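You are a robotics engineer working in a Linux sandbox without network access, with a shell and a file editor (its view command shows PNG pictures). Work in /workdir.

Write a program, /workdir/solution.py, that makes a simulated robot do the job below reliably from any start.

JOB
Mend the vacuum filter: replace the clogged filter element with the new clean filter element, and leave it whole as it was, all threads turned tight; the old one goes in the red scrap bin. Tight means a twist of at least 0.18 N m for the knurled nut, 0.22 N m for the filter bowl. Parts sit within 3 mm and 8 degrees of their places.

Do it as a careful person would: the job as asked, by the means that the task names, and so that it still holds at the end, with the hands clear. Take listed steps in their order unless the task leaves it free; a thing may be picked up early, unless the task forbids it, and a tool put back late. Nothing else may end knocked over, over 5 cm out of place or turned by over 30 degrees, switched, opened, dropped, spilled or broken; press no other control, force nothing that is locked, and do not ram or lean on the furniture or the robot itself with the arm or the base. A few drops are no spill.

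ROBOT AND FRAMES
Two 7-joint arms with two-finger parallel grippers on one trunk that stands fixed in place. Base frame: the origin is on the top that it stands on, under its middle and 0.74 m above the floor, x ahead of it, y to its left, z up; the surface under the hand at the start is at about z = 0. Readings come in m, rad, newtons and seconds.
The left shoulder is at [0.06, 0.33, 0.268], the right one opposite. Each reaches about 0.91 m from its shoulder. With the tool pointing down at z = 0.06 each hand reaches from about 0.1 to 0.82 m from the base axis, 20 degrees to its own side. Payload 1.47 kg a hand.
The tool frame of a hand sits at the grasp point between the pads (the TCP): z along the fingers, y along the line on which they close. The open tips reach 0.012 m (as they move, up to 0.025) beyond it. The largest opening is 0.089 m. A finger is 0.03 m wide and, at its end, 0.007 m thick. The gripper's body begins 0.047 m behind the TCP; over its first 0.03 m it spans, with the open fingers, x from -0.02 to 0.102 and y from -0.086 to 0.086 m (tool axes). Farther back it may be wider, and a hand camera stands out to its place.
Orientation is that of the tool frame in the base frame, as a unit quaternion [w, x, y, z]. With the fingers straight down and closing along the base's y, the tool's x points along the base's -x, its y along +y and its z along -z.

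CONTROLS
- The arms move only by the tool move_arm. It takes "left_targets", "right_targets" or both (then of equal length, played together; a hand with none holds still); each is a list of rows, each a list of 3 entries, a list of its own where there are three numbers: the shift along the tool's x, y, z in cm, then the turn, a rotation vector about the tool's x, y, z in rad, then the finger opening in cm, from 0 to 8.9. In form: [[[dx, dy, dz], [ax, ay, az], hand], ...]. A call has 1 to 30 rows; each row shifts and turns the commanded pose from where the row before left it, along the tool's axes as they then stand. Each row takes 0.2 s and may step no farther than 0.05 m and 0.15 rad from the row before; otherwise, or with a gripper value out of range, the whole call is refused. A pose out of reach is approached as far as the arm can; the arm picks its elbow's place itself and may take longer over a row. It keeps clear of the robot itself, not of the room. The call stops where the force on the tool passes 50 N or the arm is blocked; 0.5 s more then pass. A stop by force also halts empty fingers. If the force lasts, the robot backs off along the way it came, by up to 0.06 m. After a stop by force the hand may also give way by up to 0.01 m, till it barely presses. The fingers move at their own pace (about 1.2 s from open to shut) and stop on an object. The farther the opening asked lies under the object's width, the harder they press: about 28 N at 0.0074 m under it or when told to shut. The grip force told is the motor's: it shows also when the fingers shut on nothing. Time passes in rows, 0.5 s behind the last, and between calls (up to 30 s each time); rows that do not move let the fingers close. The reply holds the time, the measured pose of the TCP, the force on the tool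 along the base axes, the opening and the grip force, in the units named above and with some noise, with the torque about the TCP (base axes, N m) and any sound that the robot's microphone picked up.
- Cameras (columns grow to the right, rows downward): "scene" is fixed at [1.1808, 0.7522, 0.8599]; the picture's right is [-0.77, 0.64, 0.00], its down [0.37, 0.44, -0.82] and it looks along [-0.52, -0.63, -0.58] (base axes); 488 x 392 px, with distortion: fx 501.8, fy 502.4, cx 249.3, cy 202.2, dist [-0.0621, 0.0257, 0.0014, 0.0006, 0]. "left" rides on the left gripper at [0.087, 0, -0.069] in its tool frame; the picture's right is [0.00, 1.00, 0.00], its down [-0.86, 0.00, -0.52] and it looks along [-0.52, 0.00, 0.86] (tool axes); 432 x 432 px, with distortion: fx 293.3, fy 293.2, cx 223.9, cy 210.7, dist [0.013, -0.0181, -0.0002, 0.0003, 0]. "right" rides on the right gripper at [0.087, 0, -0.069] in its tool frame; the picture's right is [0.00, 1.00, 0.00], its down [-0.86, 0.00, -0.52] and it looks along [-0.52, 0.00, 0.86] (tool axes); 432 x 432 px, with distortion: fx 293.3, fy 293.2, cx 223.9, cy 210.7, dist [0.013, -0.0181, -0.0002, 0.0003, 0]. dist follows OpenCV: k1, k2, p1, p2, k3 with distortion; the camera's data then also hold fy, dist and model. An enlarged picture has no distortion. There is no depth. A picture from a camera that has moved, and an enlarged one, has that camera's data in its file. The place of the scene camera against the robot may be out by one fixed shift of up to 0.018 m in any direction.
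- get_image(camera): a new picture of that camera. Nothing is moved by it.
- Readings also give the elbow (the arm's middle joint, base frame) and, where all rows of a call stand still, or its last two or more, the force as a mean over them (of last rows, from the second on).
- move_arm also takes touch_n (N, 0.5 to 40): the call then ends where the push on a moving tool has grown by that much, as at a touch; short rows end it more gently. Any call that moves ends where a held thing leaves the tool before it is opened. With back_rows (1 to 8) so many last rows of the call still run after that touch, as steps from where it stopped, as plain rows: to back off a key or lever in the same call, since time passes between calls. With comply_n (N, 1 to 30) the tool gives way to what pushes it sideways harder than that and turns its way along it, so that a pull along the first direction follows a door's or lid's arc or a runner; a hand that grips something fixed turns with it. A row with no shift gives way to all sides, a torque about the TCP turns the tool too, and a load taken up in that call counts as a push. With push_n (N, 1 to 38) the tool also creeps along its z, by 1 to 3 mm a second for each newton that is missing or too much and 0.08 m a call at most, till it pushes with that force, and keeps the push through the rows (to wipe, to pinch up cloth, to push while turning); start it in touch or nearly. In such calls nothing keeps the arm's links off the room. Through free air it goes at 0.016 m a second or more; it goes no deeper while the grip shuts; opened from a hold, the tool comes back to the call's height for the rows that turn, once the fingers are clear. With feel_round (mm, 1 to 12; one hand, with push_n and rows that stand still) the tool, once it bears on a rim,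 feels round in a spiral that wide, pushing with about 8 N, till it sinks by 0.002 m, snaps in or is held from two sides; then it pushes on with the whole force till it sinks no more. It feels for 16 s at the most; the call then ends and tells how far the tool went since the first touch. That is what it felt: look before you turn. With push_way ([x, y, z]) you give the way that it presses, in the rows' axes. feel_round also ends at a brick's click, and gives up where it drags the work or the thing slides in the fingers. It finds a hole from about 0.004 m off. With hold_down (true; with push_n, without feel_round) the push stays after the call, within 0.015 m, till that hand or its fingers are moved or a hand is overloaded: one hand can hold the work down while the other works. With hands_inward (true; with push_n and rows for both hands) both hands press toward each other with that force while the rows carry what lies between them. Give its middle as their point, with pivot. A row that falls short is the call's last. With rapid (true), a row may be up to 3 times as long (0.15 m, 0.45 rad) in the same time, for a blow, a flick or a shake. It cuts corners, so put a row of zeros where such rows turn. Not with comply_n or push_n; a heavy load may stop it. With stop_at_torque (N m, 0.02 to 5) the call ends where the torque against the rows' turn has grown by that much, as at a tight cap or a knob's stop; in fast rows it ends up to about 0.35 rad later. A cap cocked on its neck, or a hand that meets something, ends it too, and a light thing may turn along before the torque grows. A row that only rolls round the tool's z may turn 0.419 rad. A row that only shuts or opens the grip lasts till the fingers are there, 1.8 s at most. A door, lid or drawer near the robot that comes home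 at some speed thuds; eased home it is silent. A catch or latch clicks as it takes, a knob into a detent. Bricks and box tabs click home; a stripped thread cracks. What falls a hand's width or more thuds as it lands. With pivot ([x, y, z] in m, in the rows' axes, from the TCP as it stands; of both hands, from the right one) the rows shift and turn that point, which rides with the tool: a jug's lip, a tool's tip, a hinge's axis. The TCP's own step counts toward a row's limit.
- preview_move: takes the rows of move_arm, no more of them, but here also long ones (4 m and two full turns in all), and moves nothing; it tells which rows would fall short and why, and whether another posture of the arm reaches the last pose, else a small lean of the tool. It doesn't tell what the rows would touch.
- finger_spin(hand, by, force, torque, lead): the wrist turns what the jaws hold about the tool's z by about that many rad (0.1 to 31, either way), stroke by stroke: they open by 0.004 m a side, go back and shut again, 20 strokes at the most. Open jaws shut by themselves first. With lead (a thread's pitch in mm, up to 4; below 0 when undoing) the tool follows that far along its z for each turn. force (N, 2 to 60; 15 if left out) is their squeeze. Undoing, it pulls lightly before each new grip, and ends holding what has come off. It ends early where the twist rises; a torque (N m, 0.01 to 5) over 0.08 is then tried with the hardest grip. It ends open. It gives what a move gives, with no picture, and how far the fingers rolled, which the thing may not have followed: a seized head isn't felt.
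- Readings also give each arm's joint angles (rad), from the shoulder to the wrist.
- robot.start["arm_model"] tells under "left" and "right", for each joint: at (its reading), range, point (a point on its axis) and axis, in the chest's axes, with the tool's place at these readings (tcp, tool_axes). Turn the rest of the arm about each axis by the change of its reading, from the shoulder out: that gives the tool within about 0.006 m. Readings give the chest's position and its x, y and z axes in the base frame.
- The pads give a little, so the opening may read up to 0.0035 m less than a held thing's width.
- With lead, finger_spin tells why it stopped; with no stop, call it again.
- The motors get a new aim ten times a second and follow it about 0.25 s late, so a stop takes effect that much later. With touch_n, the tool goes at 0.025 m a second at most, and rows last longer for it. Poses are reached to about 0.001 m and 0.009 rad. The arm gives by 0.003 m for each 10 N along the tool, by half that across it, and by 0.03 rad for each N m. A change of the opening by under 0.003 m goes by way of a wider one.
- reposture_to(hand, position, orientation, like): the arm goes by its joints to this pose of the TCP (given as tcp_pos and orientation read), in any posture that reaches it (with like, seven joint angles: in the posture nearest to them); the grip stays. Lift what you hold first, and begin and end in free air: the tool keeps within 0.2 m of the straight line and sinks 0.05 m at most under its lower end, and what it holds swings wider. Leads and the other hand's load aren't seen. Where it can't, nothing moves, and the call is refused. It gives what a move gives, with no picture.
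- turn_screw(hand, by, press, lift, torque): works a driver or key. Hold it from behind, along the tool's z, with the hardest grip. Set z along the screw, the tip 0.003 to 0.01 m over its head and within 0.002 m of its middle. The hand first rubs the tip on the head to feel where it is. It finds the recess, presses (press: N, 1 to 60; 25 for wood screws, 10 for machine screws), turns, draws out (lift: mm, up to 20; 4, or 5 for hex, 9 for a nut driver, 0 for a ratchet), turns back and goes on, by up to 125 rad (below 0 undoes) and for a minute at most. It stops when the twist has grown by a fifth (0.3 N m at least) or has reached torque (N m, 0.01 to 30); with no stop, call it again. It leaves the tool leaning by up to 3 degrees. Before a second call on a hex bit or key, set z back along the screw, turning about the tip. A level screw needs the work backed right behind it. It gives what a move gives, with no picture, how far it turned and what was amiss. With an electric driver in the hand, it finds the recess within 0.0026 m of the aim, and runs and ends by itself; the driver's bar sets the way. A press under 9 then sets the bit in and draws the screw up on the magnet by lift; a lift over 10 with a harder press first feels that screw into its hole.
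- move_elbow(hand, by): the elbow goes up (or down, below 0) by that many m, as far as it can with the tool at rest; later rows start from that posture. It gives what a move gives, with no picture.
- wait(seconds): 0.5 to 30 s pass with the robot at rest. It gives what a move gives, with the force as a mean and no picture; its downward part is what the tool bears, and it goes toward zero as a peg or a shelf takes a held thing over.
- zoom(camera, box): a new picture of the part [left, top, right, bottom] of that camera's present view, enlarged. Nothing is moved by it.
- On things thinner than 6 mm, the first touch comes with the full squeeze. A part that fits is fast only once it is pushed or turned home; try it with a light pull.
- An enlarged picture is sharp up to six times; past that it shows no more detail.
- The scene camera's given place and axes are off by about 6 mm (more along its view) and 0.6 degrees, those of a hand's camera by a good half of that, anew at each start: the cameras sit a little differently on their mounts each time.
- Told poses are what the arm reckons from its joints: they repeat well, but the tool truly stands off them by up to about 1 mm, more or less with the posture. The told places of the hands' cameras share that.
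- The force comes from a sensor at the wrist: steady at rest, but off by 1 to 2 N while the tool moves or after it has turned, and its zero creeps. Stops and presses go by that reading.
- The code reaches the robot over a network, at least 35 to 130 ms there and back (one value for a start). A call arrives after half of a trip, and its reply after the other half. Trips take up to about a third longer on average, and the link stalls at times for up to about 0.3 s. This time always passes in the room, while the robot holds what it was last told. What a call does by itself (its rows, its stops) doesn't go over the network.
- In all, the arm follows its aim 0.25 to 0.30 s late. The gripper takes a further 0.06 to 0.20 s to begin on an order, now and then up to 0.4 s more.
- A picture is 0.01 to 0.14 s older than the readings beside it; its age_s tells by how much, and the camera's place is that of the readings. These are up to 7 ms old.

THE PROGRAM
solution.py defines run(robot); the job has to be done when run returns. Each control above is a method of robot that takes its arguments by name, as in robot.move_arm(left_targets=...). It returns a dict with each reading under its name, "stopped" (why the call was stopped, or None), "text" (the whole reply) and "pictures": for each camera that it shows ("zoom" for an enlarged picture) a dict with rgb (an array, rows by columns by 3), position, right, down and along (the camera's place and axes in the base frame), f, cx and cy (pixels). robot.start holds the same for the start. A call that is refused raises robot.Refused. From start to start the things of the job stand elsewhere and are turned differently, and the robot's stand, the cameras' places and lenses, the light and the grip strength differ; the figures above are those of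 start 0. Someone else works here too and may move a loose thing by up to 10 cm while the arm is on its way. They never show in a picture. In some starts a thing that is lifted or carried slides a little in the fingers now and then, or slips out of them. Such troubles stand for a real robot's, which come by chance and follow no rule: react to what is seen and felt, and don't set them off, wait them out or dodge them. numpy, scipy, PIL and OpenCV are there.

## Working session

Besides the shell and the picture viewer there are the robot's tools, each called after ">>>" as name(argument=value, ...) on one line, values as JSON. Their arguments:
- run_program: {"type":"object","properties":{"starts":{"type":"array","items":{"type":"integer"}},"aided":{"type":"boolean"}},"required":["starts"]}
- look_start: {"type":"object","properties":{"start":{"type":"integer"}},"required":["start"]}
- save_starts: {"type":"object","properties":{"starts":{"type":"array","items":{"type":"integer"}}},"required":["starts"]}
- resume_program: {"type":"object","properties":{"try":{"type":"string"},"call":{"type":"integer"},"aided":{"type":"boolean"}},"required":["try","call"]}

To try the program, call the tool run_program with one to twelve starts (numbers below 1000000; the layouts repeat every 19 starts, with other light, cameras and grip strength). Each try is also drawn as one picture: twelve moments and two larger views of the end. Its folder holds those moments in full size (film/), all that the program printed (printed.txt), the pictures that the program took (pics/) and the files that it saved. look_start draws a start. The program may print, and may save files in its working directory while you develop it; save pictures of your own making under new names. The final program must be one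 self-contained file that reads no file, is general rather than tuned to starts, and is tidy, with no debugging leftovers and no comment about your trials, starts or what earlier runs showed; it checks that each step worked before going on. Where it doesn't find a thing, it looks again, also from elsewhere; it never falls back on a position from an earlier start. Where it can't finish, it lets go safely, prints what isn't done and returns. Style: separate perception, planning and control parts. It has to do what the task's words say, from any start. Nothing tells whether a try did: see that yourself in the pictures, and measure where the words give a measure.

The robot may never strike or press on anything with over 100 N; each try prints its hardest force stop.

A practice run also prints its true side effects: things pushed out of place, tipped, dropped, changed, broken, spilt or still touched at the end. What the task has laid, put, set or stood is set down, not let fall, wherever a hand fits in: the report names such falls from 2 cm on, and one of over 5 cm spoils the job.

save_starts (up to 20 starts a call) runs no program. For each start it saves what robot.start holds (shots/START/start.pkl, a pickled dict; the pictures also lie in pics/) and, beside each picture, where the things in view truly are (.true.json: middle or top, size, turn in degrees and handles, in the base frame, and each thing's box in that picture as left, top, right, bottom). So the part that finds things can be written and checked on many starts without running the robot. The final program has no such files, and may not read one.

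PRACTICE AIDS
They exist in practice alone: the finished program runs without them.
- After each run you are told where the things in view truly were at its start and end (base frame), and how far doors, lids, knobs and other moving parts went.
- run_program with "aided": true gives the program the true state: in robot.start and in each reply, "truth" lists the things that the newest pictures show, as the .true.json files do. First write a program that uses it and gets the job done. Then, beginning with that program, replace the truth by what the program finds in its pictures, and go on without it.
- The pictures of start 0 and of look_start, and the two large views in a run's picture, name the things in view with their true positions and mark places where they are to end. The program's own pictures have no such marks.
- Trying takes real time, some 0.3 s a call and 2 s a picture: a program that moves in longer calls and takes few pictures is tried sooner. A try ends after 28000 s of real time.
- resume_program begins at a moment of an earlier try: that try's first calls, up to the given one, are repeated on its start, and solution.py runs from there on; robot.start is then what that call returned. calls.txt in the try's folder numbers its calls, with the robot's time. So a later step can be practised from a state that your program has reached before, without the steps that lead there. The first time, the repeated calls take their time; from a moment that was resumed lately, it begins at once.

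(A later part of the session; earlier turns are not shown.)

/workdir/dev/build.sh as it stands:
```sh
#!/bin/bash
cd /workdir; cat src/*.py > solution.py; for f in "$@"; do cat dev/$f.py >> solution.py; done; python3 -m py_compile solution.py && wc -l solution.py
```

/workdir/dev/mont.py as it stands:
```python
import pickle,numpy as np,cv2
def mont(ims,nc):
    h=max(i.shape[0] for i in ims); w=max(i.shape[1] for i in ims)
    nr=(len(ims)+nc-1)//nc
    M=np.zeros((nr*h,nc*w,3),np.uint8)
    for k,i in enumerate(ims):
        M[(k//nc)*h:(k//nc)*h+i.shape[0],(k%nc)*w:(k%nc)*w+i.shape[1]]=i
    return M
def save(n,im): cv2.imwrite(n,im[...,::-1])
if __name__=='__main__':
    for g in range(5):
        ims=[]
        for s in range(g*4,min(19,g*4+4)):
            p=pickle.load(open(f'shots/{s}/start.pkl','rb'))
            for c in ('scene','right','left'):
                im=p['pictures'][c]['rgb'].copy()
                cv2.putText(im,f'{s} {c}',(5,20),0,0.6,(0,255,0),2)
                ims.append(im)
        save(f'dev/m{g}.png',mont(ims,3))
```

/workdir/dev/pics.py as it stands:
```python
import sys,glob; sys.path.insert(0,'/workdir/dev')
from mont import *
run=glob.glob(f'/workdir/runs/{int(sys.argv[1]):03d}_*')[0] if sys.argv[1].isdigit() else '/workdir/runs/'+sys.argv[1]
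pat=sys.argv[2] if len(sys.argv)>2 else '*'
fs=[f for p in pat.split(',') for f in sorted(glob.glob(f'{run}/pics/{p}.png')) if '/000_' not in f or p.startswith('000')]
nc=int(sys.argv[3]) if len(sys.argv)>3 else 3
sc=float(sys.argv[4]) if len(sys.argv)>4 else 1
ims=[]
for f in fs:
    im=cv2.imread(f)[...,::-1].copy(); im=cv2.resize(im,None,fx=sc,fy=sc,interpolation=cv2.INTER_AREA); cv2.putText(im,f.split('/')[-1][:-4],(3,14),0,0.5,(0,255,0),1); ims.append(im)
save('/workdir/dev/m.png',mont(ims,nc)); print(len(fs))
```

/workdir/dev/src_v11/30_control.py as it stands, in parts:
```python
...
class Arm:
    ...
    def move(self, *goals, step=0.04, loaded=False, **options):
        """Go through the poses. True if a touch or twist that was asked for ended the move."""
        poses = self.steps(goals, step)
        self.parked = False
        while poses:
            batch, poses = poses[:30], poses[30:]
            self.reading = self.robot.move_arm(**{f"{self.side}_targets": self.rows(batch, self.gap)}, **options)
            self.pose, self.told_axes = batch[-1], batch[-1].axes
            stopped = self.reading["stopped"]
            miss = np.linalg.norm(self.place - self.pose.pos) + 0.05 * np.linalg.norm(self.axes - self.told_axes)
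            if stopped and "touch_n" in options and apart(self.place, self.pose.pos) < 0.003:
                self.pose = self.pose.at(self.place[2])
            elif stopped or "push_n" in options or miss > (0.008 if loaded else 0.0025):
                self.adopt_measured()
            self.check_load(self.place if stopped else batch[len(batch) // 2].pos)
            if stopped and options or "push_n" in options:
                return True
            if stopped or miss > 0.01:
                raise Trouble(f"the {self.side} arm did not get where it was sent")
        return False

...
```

>>> run_program(starts=[386,374,377,379,380,381,387,373,375,376,378,382])

```text
start 386: the program ran to its end; ended at 666 s after 398 calls; force stops 0; side effects: none; picture: runs/068_start386/film.png
truly, at the start (base frame, m): clean filter element middle [0.441, 0.005, 0.028], turned 81.0 degrees; baffle cap middle [0.58, -0.04, 0.1], turned 180.0 degrees; knurled nut middle [0.58, -0.04, 0.114], turned 180.0 degrees; filter bowl middle [0.58, -0.04, 0.088], turned 180.0 degrees; clogged filter element middle [0.58, -0.04, 0.07], turned -180.0 degrees; red scrap bin top [0.809, -0.001, 0.003], turned -149.0 degrees; leaflet middle [0.703, -0.243, 0.133], turned 171.0 degrees
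truly, at the end (base frame, m): clean filter element middle [0.58, -0.04, 0.07], turned 94.0 degrees; baffle cap middle [0.58, -0.04, 0.1], turned -178.0 degrees; knurled nut middle [0.58, -0.04, 0.114], turned 21.0 degrees; filter bowl middle [0.58, -0.04, 0.088], turned -46.0 degrees; clogged filter element middle [0.808, 0.012, 0.031], turned -136.0 degrees; red scrap bin top [0.809, -0.001, 0.003], turned -149.0 degrees; leaflet middle [0.703, -0.243, 0.133], turned 171.0 degrees; red scrap bin middle [0.803, 0.01, 0.038], turned -149.0 degrees
The element is changed, nut and bowl are tight, and the old element is in the bin.

start 374: the program ran to its end; ended at 507 s after 318 calls; force stops 0; side effects: none; picture: runs/068_start374/film.png
truly, at the start (base frame, m): clean filter element middle [0.471, -0.062, 0.028], turned -112.0 degrees; baffle cap middle [0.58, -0.04, 0.1], turned 180.0 degrees; knurled nut middle [0.58, -0.04, 0.114], turned 180.0 degrees; filter bowl middle [0.58, -0.04, 0.088], turned 180.0 degrees; clogged filter element middle [0.58, -0.04, 0.07], turned -180.0 degrees; leaflet middle [0.538, -0.303, 0.133], turned -174.0 degrees
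truly, at the end (base frame, m): clean filter element middle [0.58, -0.04, 0.07], turned -104.0 degrees; baffle cap middle [0.58, -0.04, 0.1], turned -180.0 degrees; knurled nut middle [0.58, -0.04, 0.114], turned 24.0 degrees; filter bowl middle [0.58, -0.04, 0.088], turned -48.0 degrees; clogged filter element middle [0.744, 0.049, 0.031], turned -47.0 degrees; red scrap bin top [0.749, 0.053, 0.003], turned -159.0 degrees; red scrap bin middle [0.744, 0.066, 0.038], turned -159.0 degrees; leaflet middle [0.538, -0.303, 0.133], turned -174.0 degrees
The element is changed, nut and bowl are tight, and the old element is in the bin.

start 377: the program ran to its end; ended at 595 s after 351 calls; force stops 0; side effects: none; picture: runs/068_start377/film.png
truly, at the start (base frame, m): clean filter element middle [0.481, -0.087, 0.028], turned 172.0 degrees; baffle cap middle [0.58, -0.04, 0.1], turned 180.0 degrees; knurled nut middle [0.58, -0.04, 0.114], turned 180.0 degrees; filter bowl middle [0.58, -0.04, 0.088], turned 180.0 degrees; clogged filter element middle [0.58, -0.04, 0.07], turned -180.0 degrees; leaflet middle [0.636, -0.286, 0.133], turned -164.0 degrees
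truly, at the end (base frame, m): clean filter element middle [0.58, -0.04, 0.07], turned -158.0 degrees; baffle cap middle [0.58, -0.04, 0.1], turned -113.0 degrees; knurled nut middle [0.58, -0.04, 0.114], turned -13.0 degrees; filter bowl middle [0.58, -0.04, 0.088], turned -51.0 degrees; clogged filter element middle [0.752, 0.061, 0.031], turned 92.0 degrees; red scrap bin middle [0.746, 0.077, 0.038], turned -159.0 degrees; leaflet middle [0.636, -0.286, 0.133], turned -164.0 degrees
The element is changed, nut and bowl are tight, and the old element is in the bin.

start 379: the program ran to its end; ended at 544 s after 343 calls; force stops 0; side effects: none; picture: runs/068_start379/film.png
truly, at the start (base frame, m): clean filter element middle [0.47, -0.062, 0.028], turned -159.0 degrees; baffle cap middle [0.58, -0.04, 0.1], turned 180.0 degrees; knurled nut middle [0.58, -0.04, 0.114], turned 180.0 degrees; filter bowl middle [0.58, -0.04, 0.088], turned 180.0 degrees; clogged filter element middle [0.58, -0.04, 0.07], turned -180.0 degrees; red scrap bin top [0.861, 0.05, 0.003], turned 163.0 degrees; leaflet middle [0.629, -0.257, 0.133], turned -169.0 degrees
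truly, at the end (base frame, m): clean filter element middle [0.581, -0.04, 0.07], turned -150.0 degrees; baffle cap middle [0.58, -0.04, 0.1], turned -165.0 degrees; knurled nut middle [0.58, -0.04, 0.114], turned 24.0 degrees; filter bowl middle [0.58, -0.04, 0.088], turned -48.0 degrees; clogged filter element middle [0.877, 0.054, 0.031], turned 115.0 degrees; leaflet middle [0.629, -0.257, 0.133], turned -169.0 degrees; red scrap bin middle [0.865, 0.062, 0.038], turned 163.0 degrees
The element is changed, nut and bowl are tight, and the old element is in the bin.

start 380: the program ran to its end; ended at 543 s after 329 calls; force stops 0; side effects: none; picture: runs/068_start380/film.png
truly, at the start (base frame, m): clean filter element middle [0.459, -0.031, 0.028], turned 105.0 degrees; baffle cap middle [0.58, -0.04, 0.1], turned 180.0 degrees; knurled nut middle [0.58, -0.04, 0.114], turned 180.0 degrees; filter bowl middle [0.58, -0.04, 0.088], turned 180.0 degrees; clogged filter element middle [0.58, -0.04, 0.07], turned -180.0 degrees; red scrap bin top [0.705, 0.075, 0.003], turned 162.0 degrees; leaflet middle [0.621, -0.278, 0.133], turned -173.0 degrees
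truly, at the end (base frame, m): clean filter element middle [0.58, -0.04, 0.07], turned 111.0 degrees; baffle cap middle [0.581, -0.04, 0.1], turned -179.0 degrees; knurled nut middle [0.58, -0.04, 0.114], turned -39.0 degrees; filter bowl middle [0.58, -0.04, 0.088], turned -49.0 degrees; clogged filter element middle [0.703, 0.072, 0.031], turned 68.0 degrees; red scrap bin top [0.705, 0.075, 0.003], turned 162.0 degrees; red scrap bin middle [0.709, 0.088, 0.038], turned 162.0 degrees; leaflet middle [0.621, -0.278, 0.133], turned -173.0 degrees
The element is changed, nut and bowl are tight, and the old element is in the bin.

start 381: the program ran to its end; ended at 511 s after 310 calls; force stops 0; side effects: none; picture: runs/068_start381/film.png
truly, at the start (base frame, m): clean filter element middle [0.527, 0.042, 0.028], turned -81.0 degrees; baffle cap middle [0.58, -0.04, 0.1], turned 180.0 degrees; knurled nut middle [0.58, -0.04, 0.114], turned 180.0 degrees; filter bowl middle [0.58, -0.04, 0.088], turned 180.0 degrees; clogged filter element middle [0.58, -0.04, 0.07], turned -180.0 degrees; leaflet middle [0.691, -0.272, 0.133], turned -162.0 degrees
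truly, at the end (base frame, m): clean filter element middle [0.58, -0.04, 0.07], turned -85.0 degrees; baffle cap middle [0.58, -0.04, 0.1], turned -167.0 degrees; knurled nut middle [0.58, -0.04, 0.114], turned 2.0 degrees; filter bowl middle [0.58, -0.04, 0.088], turned -51.0 degrees; clogged filter element middle [0.723, -0.007, 0.031], turned 97.0 degrees; red scrap bin top [0.726, -0.014, 0.003], turned -163.0 degrees; red scrap bin middle [0.722, -0.002, 0.038], turned -163.0 degrees; leaflet middle [0.691, -0.272, 0.133], turned -162.0 degrees
The element is changed, nut and bowl are tight, and the old element is in the bin.

start 387: the program ran to its end; ended at 706 s after 402 calls; force stops 0; side effects: none; picture: runs/068_start387/film.png
truly, at the start (base frame, m): clean filter element middle [0.031, -0.082, 0.028], turned 27.0 degrees; baffle cap middle [0.14, 0.08, 0.1], turned -90.0 degrees; knurled nut middle [0.14, 0.08, 0.114], turned -90.0 degrees; filter bowl middle [0.14, 0.08, 0.088], turned -90.0 degrees; clogged filter element middle [0.14, 0.08, 0.07], turned -90.0 degrees; leaflet middle [0.39, 0.2, 0.133], turned -96.0 degrees
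truly, at the end (base frame, m): clean filter element middle [0.14, 0.08, 0.07], turned 9.0 degrees; baffle cap middle [0.14, 0.08, 0.1], turned -123.0 degrees; knurled nut middle [0.14, 0.08, 0.114], turned 126.0 degrees; filter bowl middle [0.14, 0.08, 0.088], turned 60.0 degrees; clogged filter element middle [0.024, 0.208, 0.031], turned -146.0 degrees; red scrap bin top [0.021, 0.201, 0.003], turned -82.0 degrees; red scrap bin middle [0.008, 0.199, 0.038], turned -82.0 degrees; leaflet middle [0.39, 0.2, 0.133], turned -96.0 degrees
The element is changed, nut and bowl are tight, and the old element is in the bin.

start 373: the program ran to its end; ended at 518 s after 317 calls; force stops 0; side effects: none; picture: runs/068_start373/film.png
truly, at the start (base frame, m): clean filter element middle [0.351, -0.197, 0.028], turned 36.0 degrees; baffle cap middle [0.39, 0.03, 0.1], turned -90.0 degrees; knurled nut middle [0.39, 0.03, 0.114], turned -90.0 degrees; filter bowl middle [0.39, 0.03, 0.088], turned -90.0 degrees; clogged filter element middle [0.39, 0.03, 0.07], turned -90.0 degrees; red scrap bin top [0.263, 0.193, 0.003], turned -128.0 degrees; red scrap bin middle [0.253, 0.201, 0.038], turned -128.0 degrees
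truly, at the end (base frame, m): clean filter element middle [0.39, 0.03, 0.07], turned 57.0 degrees; baffle cap middle [0.39, 0.03, 0.1], turned -88.0 degrees; knurled nut middle [0.39, 0.03, 0.114], turned 123.0 degrees; filter bowl middle [0.39, 0.03, 0.088], turned 41.0 degrees; clogged filter element middle [0.264, 0.188, 0.031], turned 143.0 degrees; red scrap bin top [0.263, 0.193, 0.003], turned -128.0 degrees; red scrap bin middle [0.253, 0.201, 0.038], turned -128.0 degrees; leaflet middle [0.698, 0.007, 0.133], turned -87.0 degrees
The element is changed, nut and bowl are tight, and the old element is in the bin.

start 375: the program ran to its end; ended at 512 s after 316 calls; force stops 0; side effects: none; picture: runs/068_start375/film.png
truly, at the start (base frame, m): clean filter element middle [0.402, -0.211, 0.028], turned 16.0 degrees; baffle cap middle [0.39, -0.07, 0.1], turned -90.0 degrees; knurled nut middle [0.39, -0.07, 0.114], turned -90.0 degrees; filter bowl middle [0.39, -0.07, 0.088], turned -90.0 degrees; clogged filter element middle [0.39, -0.07, 0.07], turned -90.0 degrees; red scrap bin top [0.269, 0.176, 0.003], turned -93.0 degrees; red scrap bin middle [0.255, 0.177, 0.038], turned -93.0 degrees; leaflet middle [0.594, -0.022, 0.133], turned -94.0 degrees
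truly, at the end (base frame, m): clean filter element middle [0.39, -0.07, 0.07], turned 72.0 degrees; baffle cap middle [0.39, -0.07, 0.1], turned 4.0 degrees; knurled nut middle [0.39, -0.07, 0.114], turned 55.0 degrees; filter bowl middle [0.39, -0.07, 0.088], turned 57.0 degrees; clogged filter element middle [0.275, 0.176, 0.031], turned 174.0 degrees; red scrap bin top [0.269, 0.176, 0.003], turned -93.0 degrees; leaflet middle [0.594, -0.022, 0.133], turned -94.0 degrees; red scrap bin middle [0.255, 0.177, 0.038], turned -93.0 degrees
The element is changed, nut and bowl are tight, and the old element is in the bin.

start 376: the program ran to its end; ended at 606 s after 368 calls; force stops 0; side effects: none; picture: runs/068_start376/film.png
truly, at the start (base frame, m): clean filter element middle [0.204, -0.167, 0.028], turned 8.0 degrees; baffle cap middle [0.24, -0.02, 0.1], turned -90.0 degrees; knurled nut middle [0.24, -0.02, 0.114], turned -90.0 degrees; filter bowl middle [0.24, -0.02, 0.088], turned -90.0 degrees; clogged filter element middle [0.24, -0.02, 0.07], turned -90.0 degrees; red scrap bin top [0.186, 0.17, 0.003], turned -87.0 degrees; leaflet middle [0.537, 0.0, 0.133], turned -98.0 degrees; red scrap bin middle [0.173, 0.17, 0.038], turned -87.0 degrees
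truly, at the end (base frame, m): clean filter element middle [0.24, -0.02, 0.07], turned 19.0 degrees; baffle cap middle [0.24, -0.02, 0.1], turned -157.0 degrees; knurled nut middle [0.24, -0.02, 0.114], turned 74.0 degrees; filter bowl middle [0.24, -0.02, 0.088], turned 56.0 degrees; clogged filter element middle [0.189, 0.169, 0.031], turned 69.0 degrees; red scrap bin top [0.186, 0.17, 0.003], turned -87.0 degrees; red scrap bin middle [0.173, 0.17, 0.038], turned -87.0 degrees; leaflet middle [0.537, 0.0, 0.133], turned -98.0 degrees
The element is changed, nut and bowl are tight, and the old element is in the bin.

start 378: the program ran to its end; ended at 620 s after 377 calls; force stops 0; side effects: none; picture: runs/068_start378/film.png
truly, at the start (base frame, m): clean filter element middle [0.392, -0.205, 0.028], turned 96.0 degrees; baffle cap middle [0.39, -0.07, 0.1], turned -90.0 degrees; knurled nut middle [0.39, -0.07, 0.114], turned -90.0 degrees; filter bowl middle [0.39, -0.07, 0.088], turned -90.0 degrees; clogged filter element middle [0.39, -0.07, 0.07], turned -90.0 degrees; red scrap bin top [0.33, 0.196, 0.003], turned -56.0 degrees; red scrap bin middle [0.319, 0.189, 0.038], turned -56.0 degrees; leaflet middle [0.676, -0.113, 0.133], turned -99.0 degrees
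truly, at the end (base frame, m): clean filter element middle [0.39, -0.07, 0.07], turned 105.0 degrees; baffle cap middle [0.39, -0.07, 0.1], turned -84.0 degrees; knurled nut middle [0.39, -0.07, 0.114], turned 115.0 degrees; filter bowl middle [0.39, -0.07, 0.088], turned 48.0 degrees; clogged filter element middle [0.338, 0.194, 0.031], turned 143.0 degrees; red scrap bin top [0.33, 0.196, 0.003], turned -56.0 degrees; leaflet middle [0.676, -0.113, 0.133], turned -99.0 degrees; red scrap bin middle [0.319, 0.189, 0.038], turned -56.0 degrees
The element is changed, nut and bowl are tight, and the old element is in the bin.

start 382: the program ran to its end; ended at 616 s after 387 calls; force stops 0; side effects: none; picture: runs/068_start382/film.png
truly, at the start (base frame, m): clean filter element middle [0.191, -0.025, 0.028], turned 159.0 degrees; baffle cap middle [0.29, 0.18, 0.1], turned -90.0 degrees; knurled nut middle [0.29, 0.18, 0.114], turned -90.0 degrees; filter bowl middle [0.29, 0.18, 0.088], turned -90.0 degrees; clogged filter element middle [0.29, 0.18, 0.07], turned -90.0 degrees; red scrap bin top [0.301, 0.442, 0.003], turned -91.0 degrees; red scrap bin middle [0.288, 0.443, 0.038], turned -91.0 degrees; leaflet middle [0.561, 0.057, 0.133], turned -95.0 degrees
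truly, at the end (base frame, m): clean filter element middle [0.29, 0.18, 0.07], turned -164.0 degrees; baffle cap middle [0.29, 0.18, 0.1], turned -176.0 degrees; knurled nut middle [0.29, 0.18, 0.114], turned 61.0 degrees; filter bowl middle [0.29, 0.18, 0.088], turned 44.0 degrees; clogged filter element middle [0.305, 0.441, 0.031], turned 175.0 degrees; red scrap bin top [0.301, 0.442, 0.003], turned -91.0 degrees; leaflet middle [0.561, 0.057, 0.133], turned -95.0 degrees; red scrap bin middle [0.288, 0.443, 0.038], turned -91.0 degrees
The element is changed, nut and bowl are tight, and the old element is in the bin.
```

>>> run_program(starts=[383,384,385,388,389,390,391])

```text
start 383: the program ran to its end; ended at 565 s after 356 calls; force stops 0; side effects: none; picture: runs/069_start383/film.png
truly, at the start (base frame, m): clean filter element middle [0.163, -0.254, 0.028], turned -131.0 degrees; baffle cap middle [0.29, -0.07, 0.1], turned -90.0 degrees; knurled nut middle [0.29, -0.07, 0.114], turned -90.0 degrees; filter bowl middle [0.29, -0.07, 0.088], turned -90.0 degrees; clogged filter element middle [0.29, -0.07, 0.07], turned -90.0 degrees; leaflet middle [0.546, 0.027, 0.133], turned -109.0 degrees; red scrap bin middle [0.227, 0.222, 0.038], turned -117.0 degrees
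truly, at the end (base frame, m): clean filter element middle [0.29, -0.07, 0.07], turned -126.0 degrees; baffle cap middle [0.29, -0.07, 0.1], turned -74.0 degrees; knurled nut middle [0.29, -0.07, 0.114], turned 40.0 degrees; filter bowl middle [0.29, -0.07, 0.088], turned 54.0 degrees; clogged filter element middle [0.242, 0.214, 0.031], turned 157.0 degrees; red scrap bin top [0.238, 0.216, 0.003], turned -117.0 degrees; leaflet middle [0.546, 0.027, 0.133], turned -109.0 degrees; red scrap bin middle [0.227, 0.222, 0.038], turned -117.0 degrees
The element is changed, nut and bowl are tight, and the old element is in the bin.

start 384: the program ran to its end; ended at 630 s after 375 calls; force stops 0; side effects: none; picture: runs/069_start384/film.png
truly, at the start (base frame, m): clean filter element middle [0.244, -0.21, 0.028], turned -163.0 degrees; baffle cap middle [0.29, 0.03, 0.1], turned -90.0 degrees; knurled nut middle [0.29, 0.03, 0.114], turned -90.0 degrees; filter bowl middle [0.29, 0.03, 0.088], turned -90.0 degrees; clogged filter element middle [0.29, 0.03, 0.07], turned -90.0 degrees; red scrap bin top [0.205, 0.193, 0.003], turned -99.0 degrees; leaflet middle [0.522, 0.07, 0.133], turned -100.0 degrees; red scrap bin middle [0.192, 0.195, 0.038], turned -99.0 degrees
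truly, at the end (base frame, m): clean filter element middle [0.29, 0.03, 0.07], turned -139.0 degrees; baffle cap middle [0.29, 0.03, 0.1], turned 145.0 degrees; knurled nut middle [0.29, 0.03, 0.114], turned 121.0 degrees; filter bowl middle [0.29, 0.03, 0.088], turned 58.0 degrees; clogged filter element middle [0.211, 0.192, 0.031], turned -37.0 degrees; red scrap bin top [0.205, 0.193, 0.003], turned -99.0 degrees; leaflet middle [0.522, 0.07, 0.133], turned -100.0 degrees; red scrap bin middle [0.192, 0.195, 0.038], turned -99.0 degrees
The element is changed, nut and bowl are tight, and the old element is in the bin.

start 385: the program ran to its end; ended at 730 s after 437 calls; force stops 0; side effects: none; picture: runs/069_start385/film.png
truly, at the start (base frame, m): clean filter element middle [0.519, -0.107, 0.028], turned 29.0 degrees; baffle cap middle [0.39, -0.07, 0.1], turned -90.0 degrees; knurled nut middle [0.39, -0.07, 0.114], turned -90.0 degrees; filter bowl middle [0.39, -0.07, 0.088], turned -90.0 degrees; clogged filter element middle [0.39, -0.07, 0.07], turned -90.0 degrees; red scrap bin top [0.239, 0.077, 0.003], turned -62.0 degrees; red scrap bin middle [0.227, 0.071, 0.038], turned -62.0 degrees; leaflet middle [0.679, 0.005, 0.133], turned -83.0 degrees
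truly, at the end (base frame, m): clean filter element middle [0.39, -0.07, 0.07], turned 42.0 degrees; baffle cap middle [0.39, -0.07, 0.1], turned -102.0 degrees; knurled nut middle [0.39, -0.07, 0.114], turned 117.0 degrees; filter bowl middle [0.39, -0.07, 0.088], turned 165.0 degrees; clogged filter element middle [0.244, 0.078, 0.031], turned -152.0 degrees; red scrap bin top [0.239, 0.077, 0.003], turned -62.0 degrees; red scrap bin middle [0.227, 0.071, 0.038], turned -62.0 degrees; leaflet middle [0.679, 0.005, 0.133], turned -83.0 degrees
The element is changed, nut and bowl are tight, and the old element is in the bin.

start 388: the program ran to its end; ended at 683 s after 421 calls; force stops 0; side effects: none; picture: runs/069_start388/film.png
truly, at the start (base frame, m): clean filter element middle [0.192, -0.131, 0.028], turned -73.0 degrees; baffle cap middle [0.24, -0.02, 0.1], turned -90.0 degrees; knurled nut middle [0.24, -0.02, 0.114], turned -90.0 degrees; filter bowl middle [0.24, -0.02, 0.088], turned -90.0 degrees; clogged filter element middle [0.24, -0.02, 0.07], turned -90.0 degrees; red scrap bin top [0.236, 0.164, 0.003], turned -112.0 degrees; leaflet middle [0.471, -0.115, 0.133], turned -88.0 degrees; red scrap bin middle [0.224, 0.169, 0.038], turned -112.0 degrees
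truly, at the end (base frame, m): clean filter element middle [0.24, -0.02, 0.07], turned -77.0 degrees; baffle cap middle [0.24, -0.02, 0.1], turned -76.0 degrees; knurled nut middle [0.24, -0.02, 0.114], turned 125.0 degrees; filter bowl middle [0.24, -0.02, 0.088], turned 56.0 degrees; clogged filter element middle [0.24, 0.162, 0.031], turned 167.0 degrees; red scrap bin top [0.236, 0.164, 0.003], turned -112.0 degrees; leaflet middle [0.472, -0.116, 0.133], turned -88.0 degrees; red scrap bin middle [0.224, 0.169, 0.038], turned -112.0 degrees
The element is changed, nut and bowl are tight, and the old element is in the bin.

start 389: the program ran to its end; ended at 504 s after 313 calls; force stops 0; side effects: none; picture: runs/069_start389/film.png
truly, at the start (base frame, m): clean filter element middle [0.12, -0.118, 0.028], turned 5.0 degrees; baffle cap middle [0.226, -0.042, 0.1], turned -135.0 degrees; knurled nut middle [0.226, -0.042, 0.114], turned -135.0 degrees; filter bowl middle [0.226, -0.042, 0.088], turned -135.0 degrees; clogged filter element middle [0.226, -0.042, 0.07], turned -135.0 degrees; red scrap bin top [0.353, 0.044, 0.003], turned -174.0 degrees; leaflet middle [0.393, -0.265, 0.133], turned -143.0 degrees; red scrap bin middle [0.351, 0.057, 0.038], turned -174.0 degrees
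truly, at the end (base frame, m): clean filter element middle [0.227, -0.042, 0.07], turned 22.0 degrees; baffle cap middle [0.226, -0.042, 0.1], turned -133.0 degrees; knurled nut middle [0.226, -0.042, 0.114], turned 73.0 degrees; filter bowl middle [0.226, -0.042, 0.088], turned 10.0 degrees; clogged filter element middle [0.353, 0.039, 0.031], turned -141.0 degrees; red scrap bin top [0.353, 0.044, 0.003], turned -174.0 degrees; red scrap bin middle [0.351, 0.057, 0.038], turned -174.0 degrees; leaflet middle [0.393, -0.265, 0.133], turned -143.0 degrees
The element is changed, nut and bowl are tight, and the old element is in the bin.

start 390: the program ran to its end; ended at 810 s after 475 calls; force stops 0; side effects: none; picture: runs/069_start390/film.png
truly, at the start (base frame, m): clean filter element middle [0.24, -0.178, 0.028], turned 14.0 degrees; baffle cap middle [0.29, -0.07, 0.1], turned -90.0 degrees; knurled nut middle [0.29, -0.07, 0.114], turned -90.0 degrees; filter bowl middle [0.29, -0.07, 0.088], turned -90.0 degrees; clogged filter element middle [0.29, -0.07, 0.07], turned -90.0 degrees; leaflet middle [0.52, -0.075, 0.133], turned -108.0 degrees; red scrap bin middle [0.215, 0.152, 0.038], turned -90.0 degrees
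truly, at the end (base frame, m): clean filter element middle [0.29, -0.07, 0.07], turned 22.0 degrees; baffle cap middle [0.29, -0.07, 0.1], turned -87.0 degrees; knurled nut middle [0.29, -0.07, 0.114], turned 122.0 degrees; filter bowl middle [0.29, -0.07, 0.088], turned 59.0 degrees; clogged filter element middle [0.231, 0.149, 0.031], turned -34.0 degrees; red scrap bin top [0.228, 0.152, 0.003], turned -90.0 degrees; leaflet middle [0.52, -0.075, 0.133], turned -108.0 degrees; red scrap bin middle [0.215, 0.152, 0.038], turned -90.0 degrees
The element is changed, nut and bowl are tight, and the old element is in the bin.

start 391: the program ran to its end; ended at 561 s after 339 calls; force stops 0; side effects: none; picture: runs/069_start391/film.png
truly, at the start (base frame, m): clean filter element middle [0.1, -0.097, 0.028], turned -174.0 degrees; baffle cap middle [0.297, 0.028, 0.1], turned -135.0 degrees; knurled nut middle [0.297, 0.028, 0.114], turned -135.0 degrees; filter bowl middle [0.297, 0.028, 0.088], turned -135.0 degrees; clogged filter element middle [0.297, 0.028, 0.07], turned -135.0 degrees; red scrap bin top [0.432, 0.267, 0.003], turned -164.0 degrees; leaflet middle [0.445, -0.168, 0.133], turned -115.0 degrees; red scrap bin middle [0.428, 0.28, 0.038], turned -164.0 degrees
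truly, at the end (base frame, m): clean filter element middle [0.297, 0.028, 0.07], turned -141.0 degrees; baffle cap middle [0.297, 0.028, 0.1], turned -154.0 degrees; knurled nut middle [0.297, 0.028, 0.114], turned 57.0 degrees; filter bowl middle [0.297, 0.028, 0.088], turned 5.0 degrees; clogged filter element middle [0.432, 0.263, 0.031], turned -177.0 degrees; red scrap bin top [0.432, 0.267, 0.003], turned -164.0 degrees; leaflet middle [0.445, -0.168, 0.133], turned -115.0 degrees; red scrap bin middle [0.428, 0.28, 0.038], turned -164.0 degrees
The element is changed, nut and bowl are tight, and the old element is in the bin.
```

```bash
cd /workdir/runs/069_start385 && tail -75 calls.txt | sed 's/move_arm/mv/' | tr '\n' ';'; echo; ls pics/*.png | tail -28 | tr '\n' ' ' | sed 's/pics\///g'; cd /workdir; python3 dev/pics.py 069_start385 "$(ls runs/069_start385/pics/*.png | tail -15 | xargs -n1 basename | sed 's/.png//' | paste -sd,)" 5 0.55
```

```text
363 616.0 s mv;364 619.7 s mv;365 621.1 s mv;366 623.1 s mv;367 623.2 s zoom;368 624.4 s mv;369 625.8 s mv;370 627.1 s mv;371 628.1 s mv;372 628.5 s preview_move;373 635.1 s reposture_to;374 635.2 s zoom;375 637.9 s mv;376 638.7 s mv;377 638.9 s zoom;378 640.6 s mv;379 645.4 s mv;380 646.5 s mv;381 647.4 s mv;382 648.6 s mv;383 652.1 s mv;384 652.2 s zoom;385 653.7 s mv;386 657.2 s mv;387 658.4 s mv;388 659.6 s mv;389 661.1 s mv;390 661.2 s preview_move;391 662.1 s mv;392 662.2 s zoom;393 663.8 s mv;394 668.5 s mv;395 673.1 s mv;396 674.4 s mv;397 677.8 s mv;398 678.0 s zoom;399 679.7 s mv;400 682.8 s mv;401 684.2 s mv;402 686.2 s mv;403 686.3 s zoom;404 687.4 s mv;405 688.9 s mv;406 689.7 s mv;407 690.5 s mv;408 691.4 s mv;409 692.2 s mv;410 696.3 s mv;411 697.3 s mv;412 700.8 s mv;413 700.9 s zoom;414 702.3 s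 mv;415 706.9 s mv;416 708.1 s mv;417 710.5 s mv;418 710.7 s zoom;419 712.3 s mv;420 713.1 s mv;421 714.0 s mv;422 714.8 s mv;423 715.7 s mv;424 717.0 s mv;425 718.4 s mv;426 719.6 s mv;427 719.7 s zoom;428 721.4 s mv;429 722.2 s mv;430 723.1 s mv;431 723.9 s mv;432 724.8 s mv;433 725.6 s mv;434 726.5 s mv;435 727.7 s mv;436 728.8 s mv;437 730.4 s mv;
290_zoom.png 300_zoom.png 314_zoom.png 318_zoom.png 325_zoom.png 332_zoom.png 337_zoom.png 343_zoom.png 346_zoom.png 354_zoom.png 363_zoom.png 370_zoom.png 376_zoom.png 382_zoom.png 386_zoom.png 393_zoom.png 401_zoom.png 408_zoom.png 413_zoom.png 420_zoom.png 423_zoom.png 431_zoom.png 439_zoom.png 445_zoom.png 451_zoom.png 461_zoom.png 466_zoom.png 476_zoom.png 15
```

View /workdir/dev/m.png

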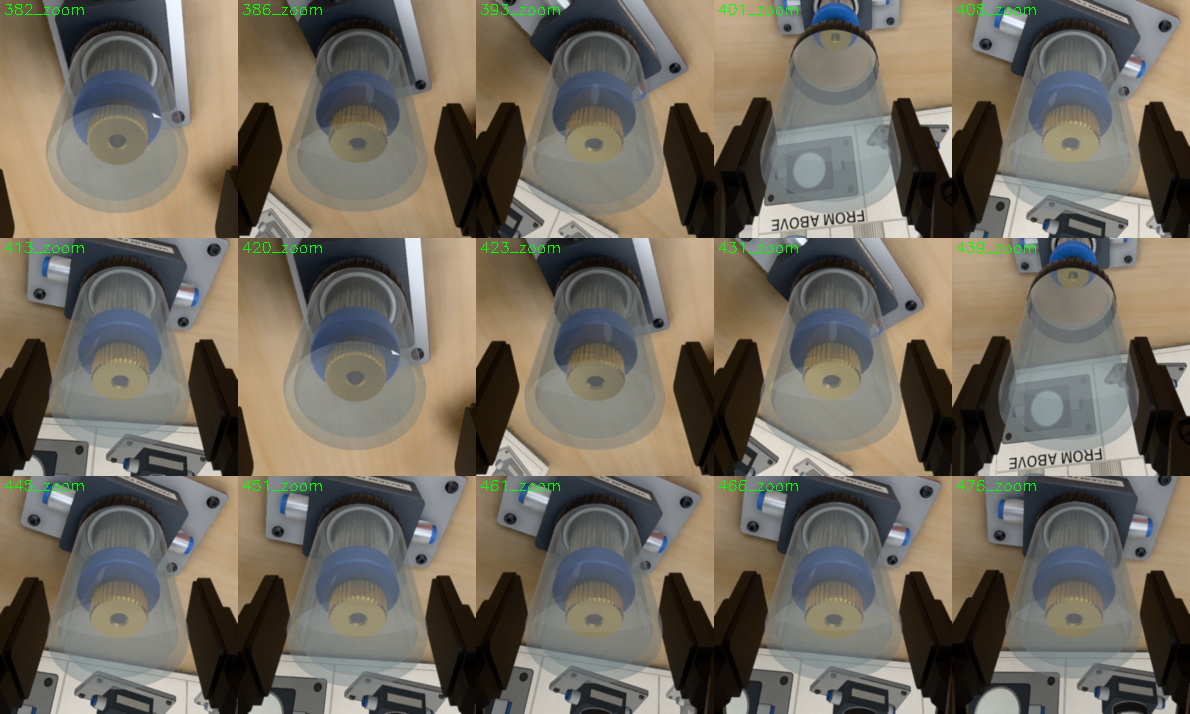

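View /workdir/runs/069_start385/film.png

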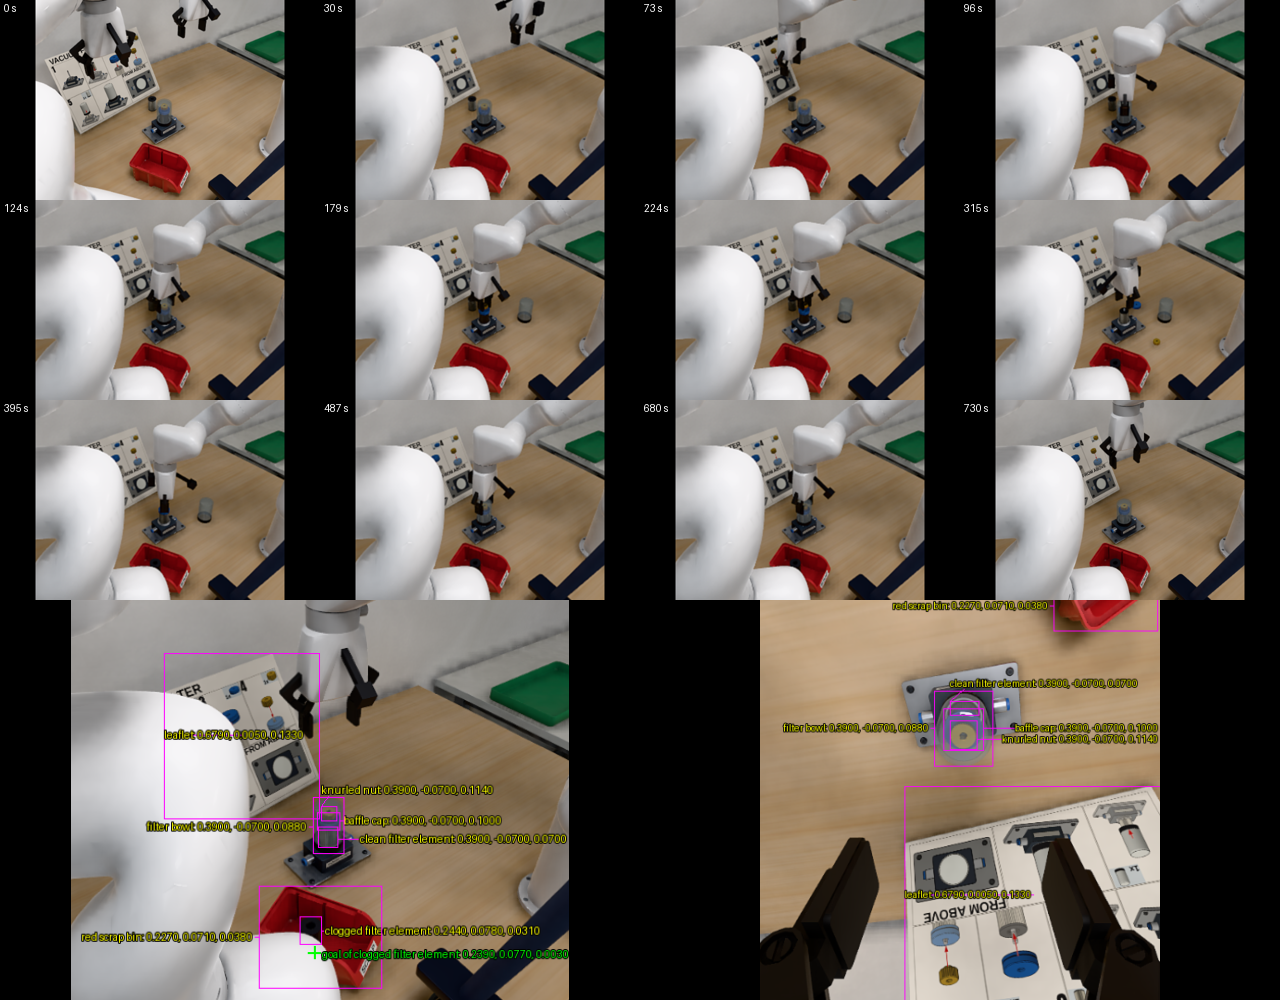

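```bash
cd /workdir && dev/build.sh wrap
```

```text
1996 solution.py
```

>>> run_program(starts=[385], aided=true)

```text
start 385: the program ran to its end; ended at 681 s after 412 calls; force stops 0; side effects: none; picture: runs/070_start385/film.png
truly, at the start (base frame, m): clean filter element middle [0.519, -0.107, 0.028], turned 29.0 degrees; baffle cap middle [0.39, -0.07, 0.1], turned -90.0 degrees; knurled nut middle [0.39, -0.07, 0.114], turned -90.0 degrees; filter bowl middle [0.39, -0.07, 0.088], turned -90.0 degrees; clogged filter element middle [0.39, -0.07, 0.07], turned -90.0 degrees; red scrap bin top [0.239, 0.077, 0.003], turned -62.0 degrees; red scrap bin middle [0.227, 0.071, 0.038], turned -62.0 degrees; leaflet middle [0.679, 0.005, 0.133], turned -83.0 degrees
truly, at the end (base frame, m): clean filter element middle [0.39, -0.07, 0.07], turned 49.0 degrees; baffle cap middle [0.39, -0.07, 0.1], turned -89.0 degrees; knurled nut middle [0.39, -0.07, 0.114], turned 115.0 degrees; filter bowl middle [0.39, -0.07, 0.088], turned -9.0 degrees; clogged filter element middle [0.243, 0.078, 0.031], turned 47.0 degrees; red scrap bin top [0.239, 0.077, 0.003], turned -62.0 degrees; red scrap bin middle [0.227, 0.071, 0.038], turned -62.0 degrees; leaflet middle [0.679, 0.005, 0.133], turned -83.0 degrees
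!! screw_down the filter bowl binds above its seat
!! screw_down the filter bowl binds above its seat
The element is changed, nut and bowl are tight, and the old element is in the bin.
```

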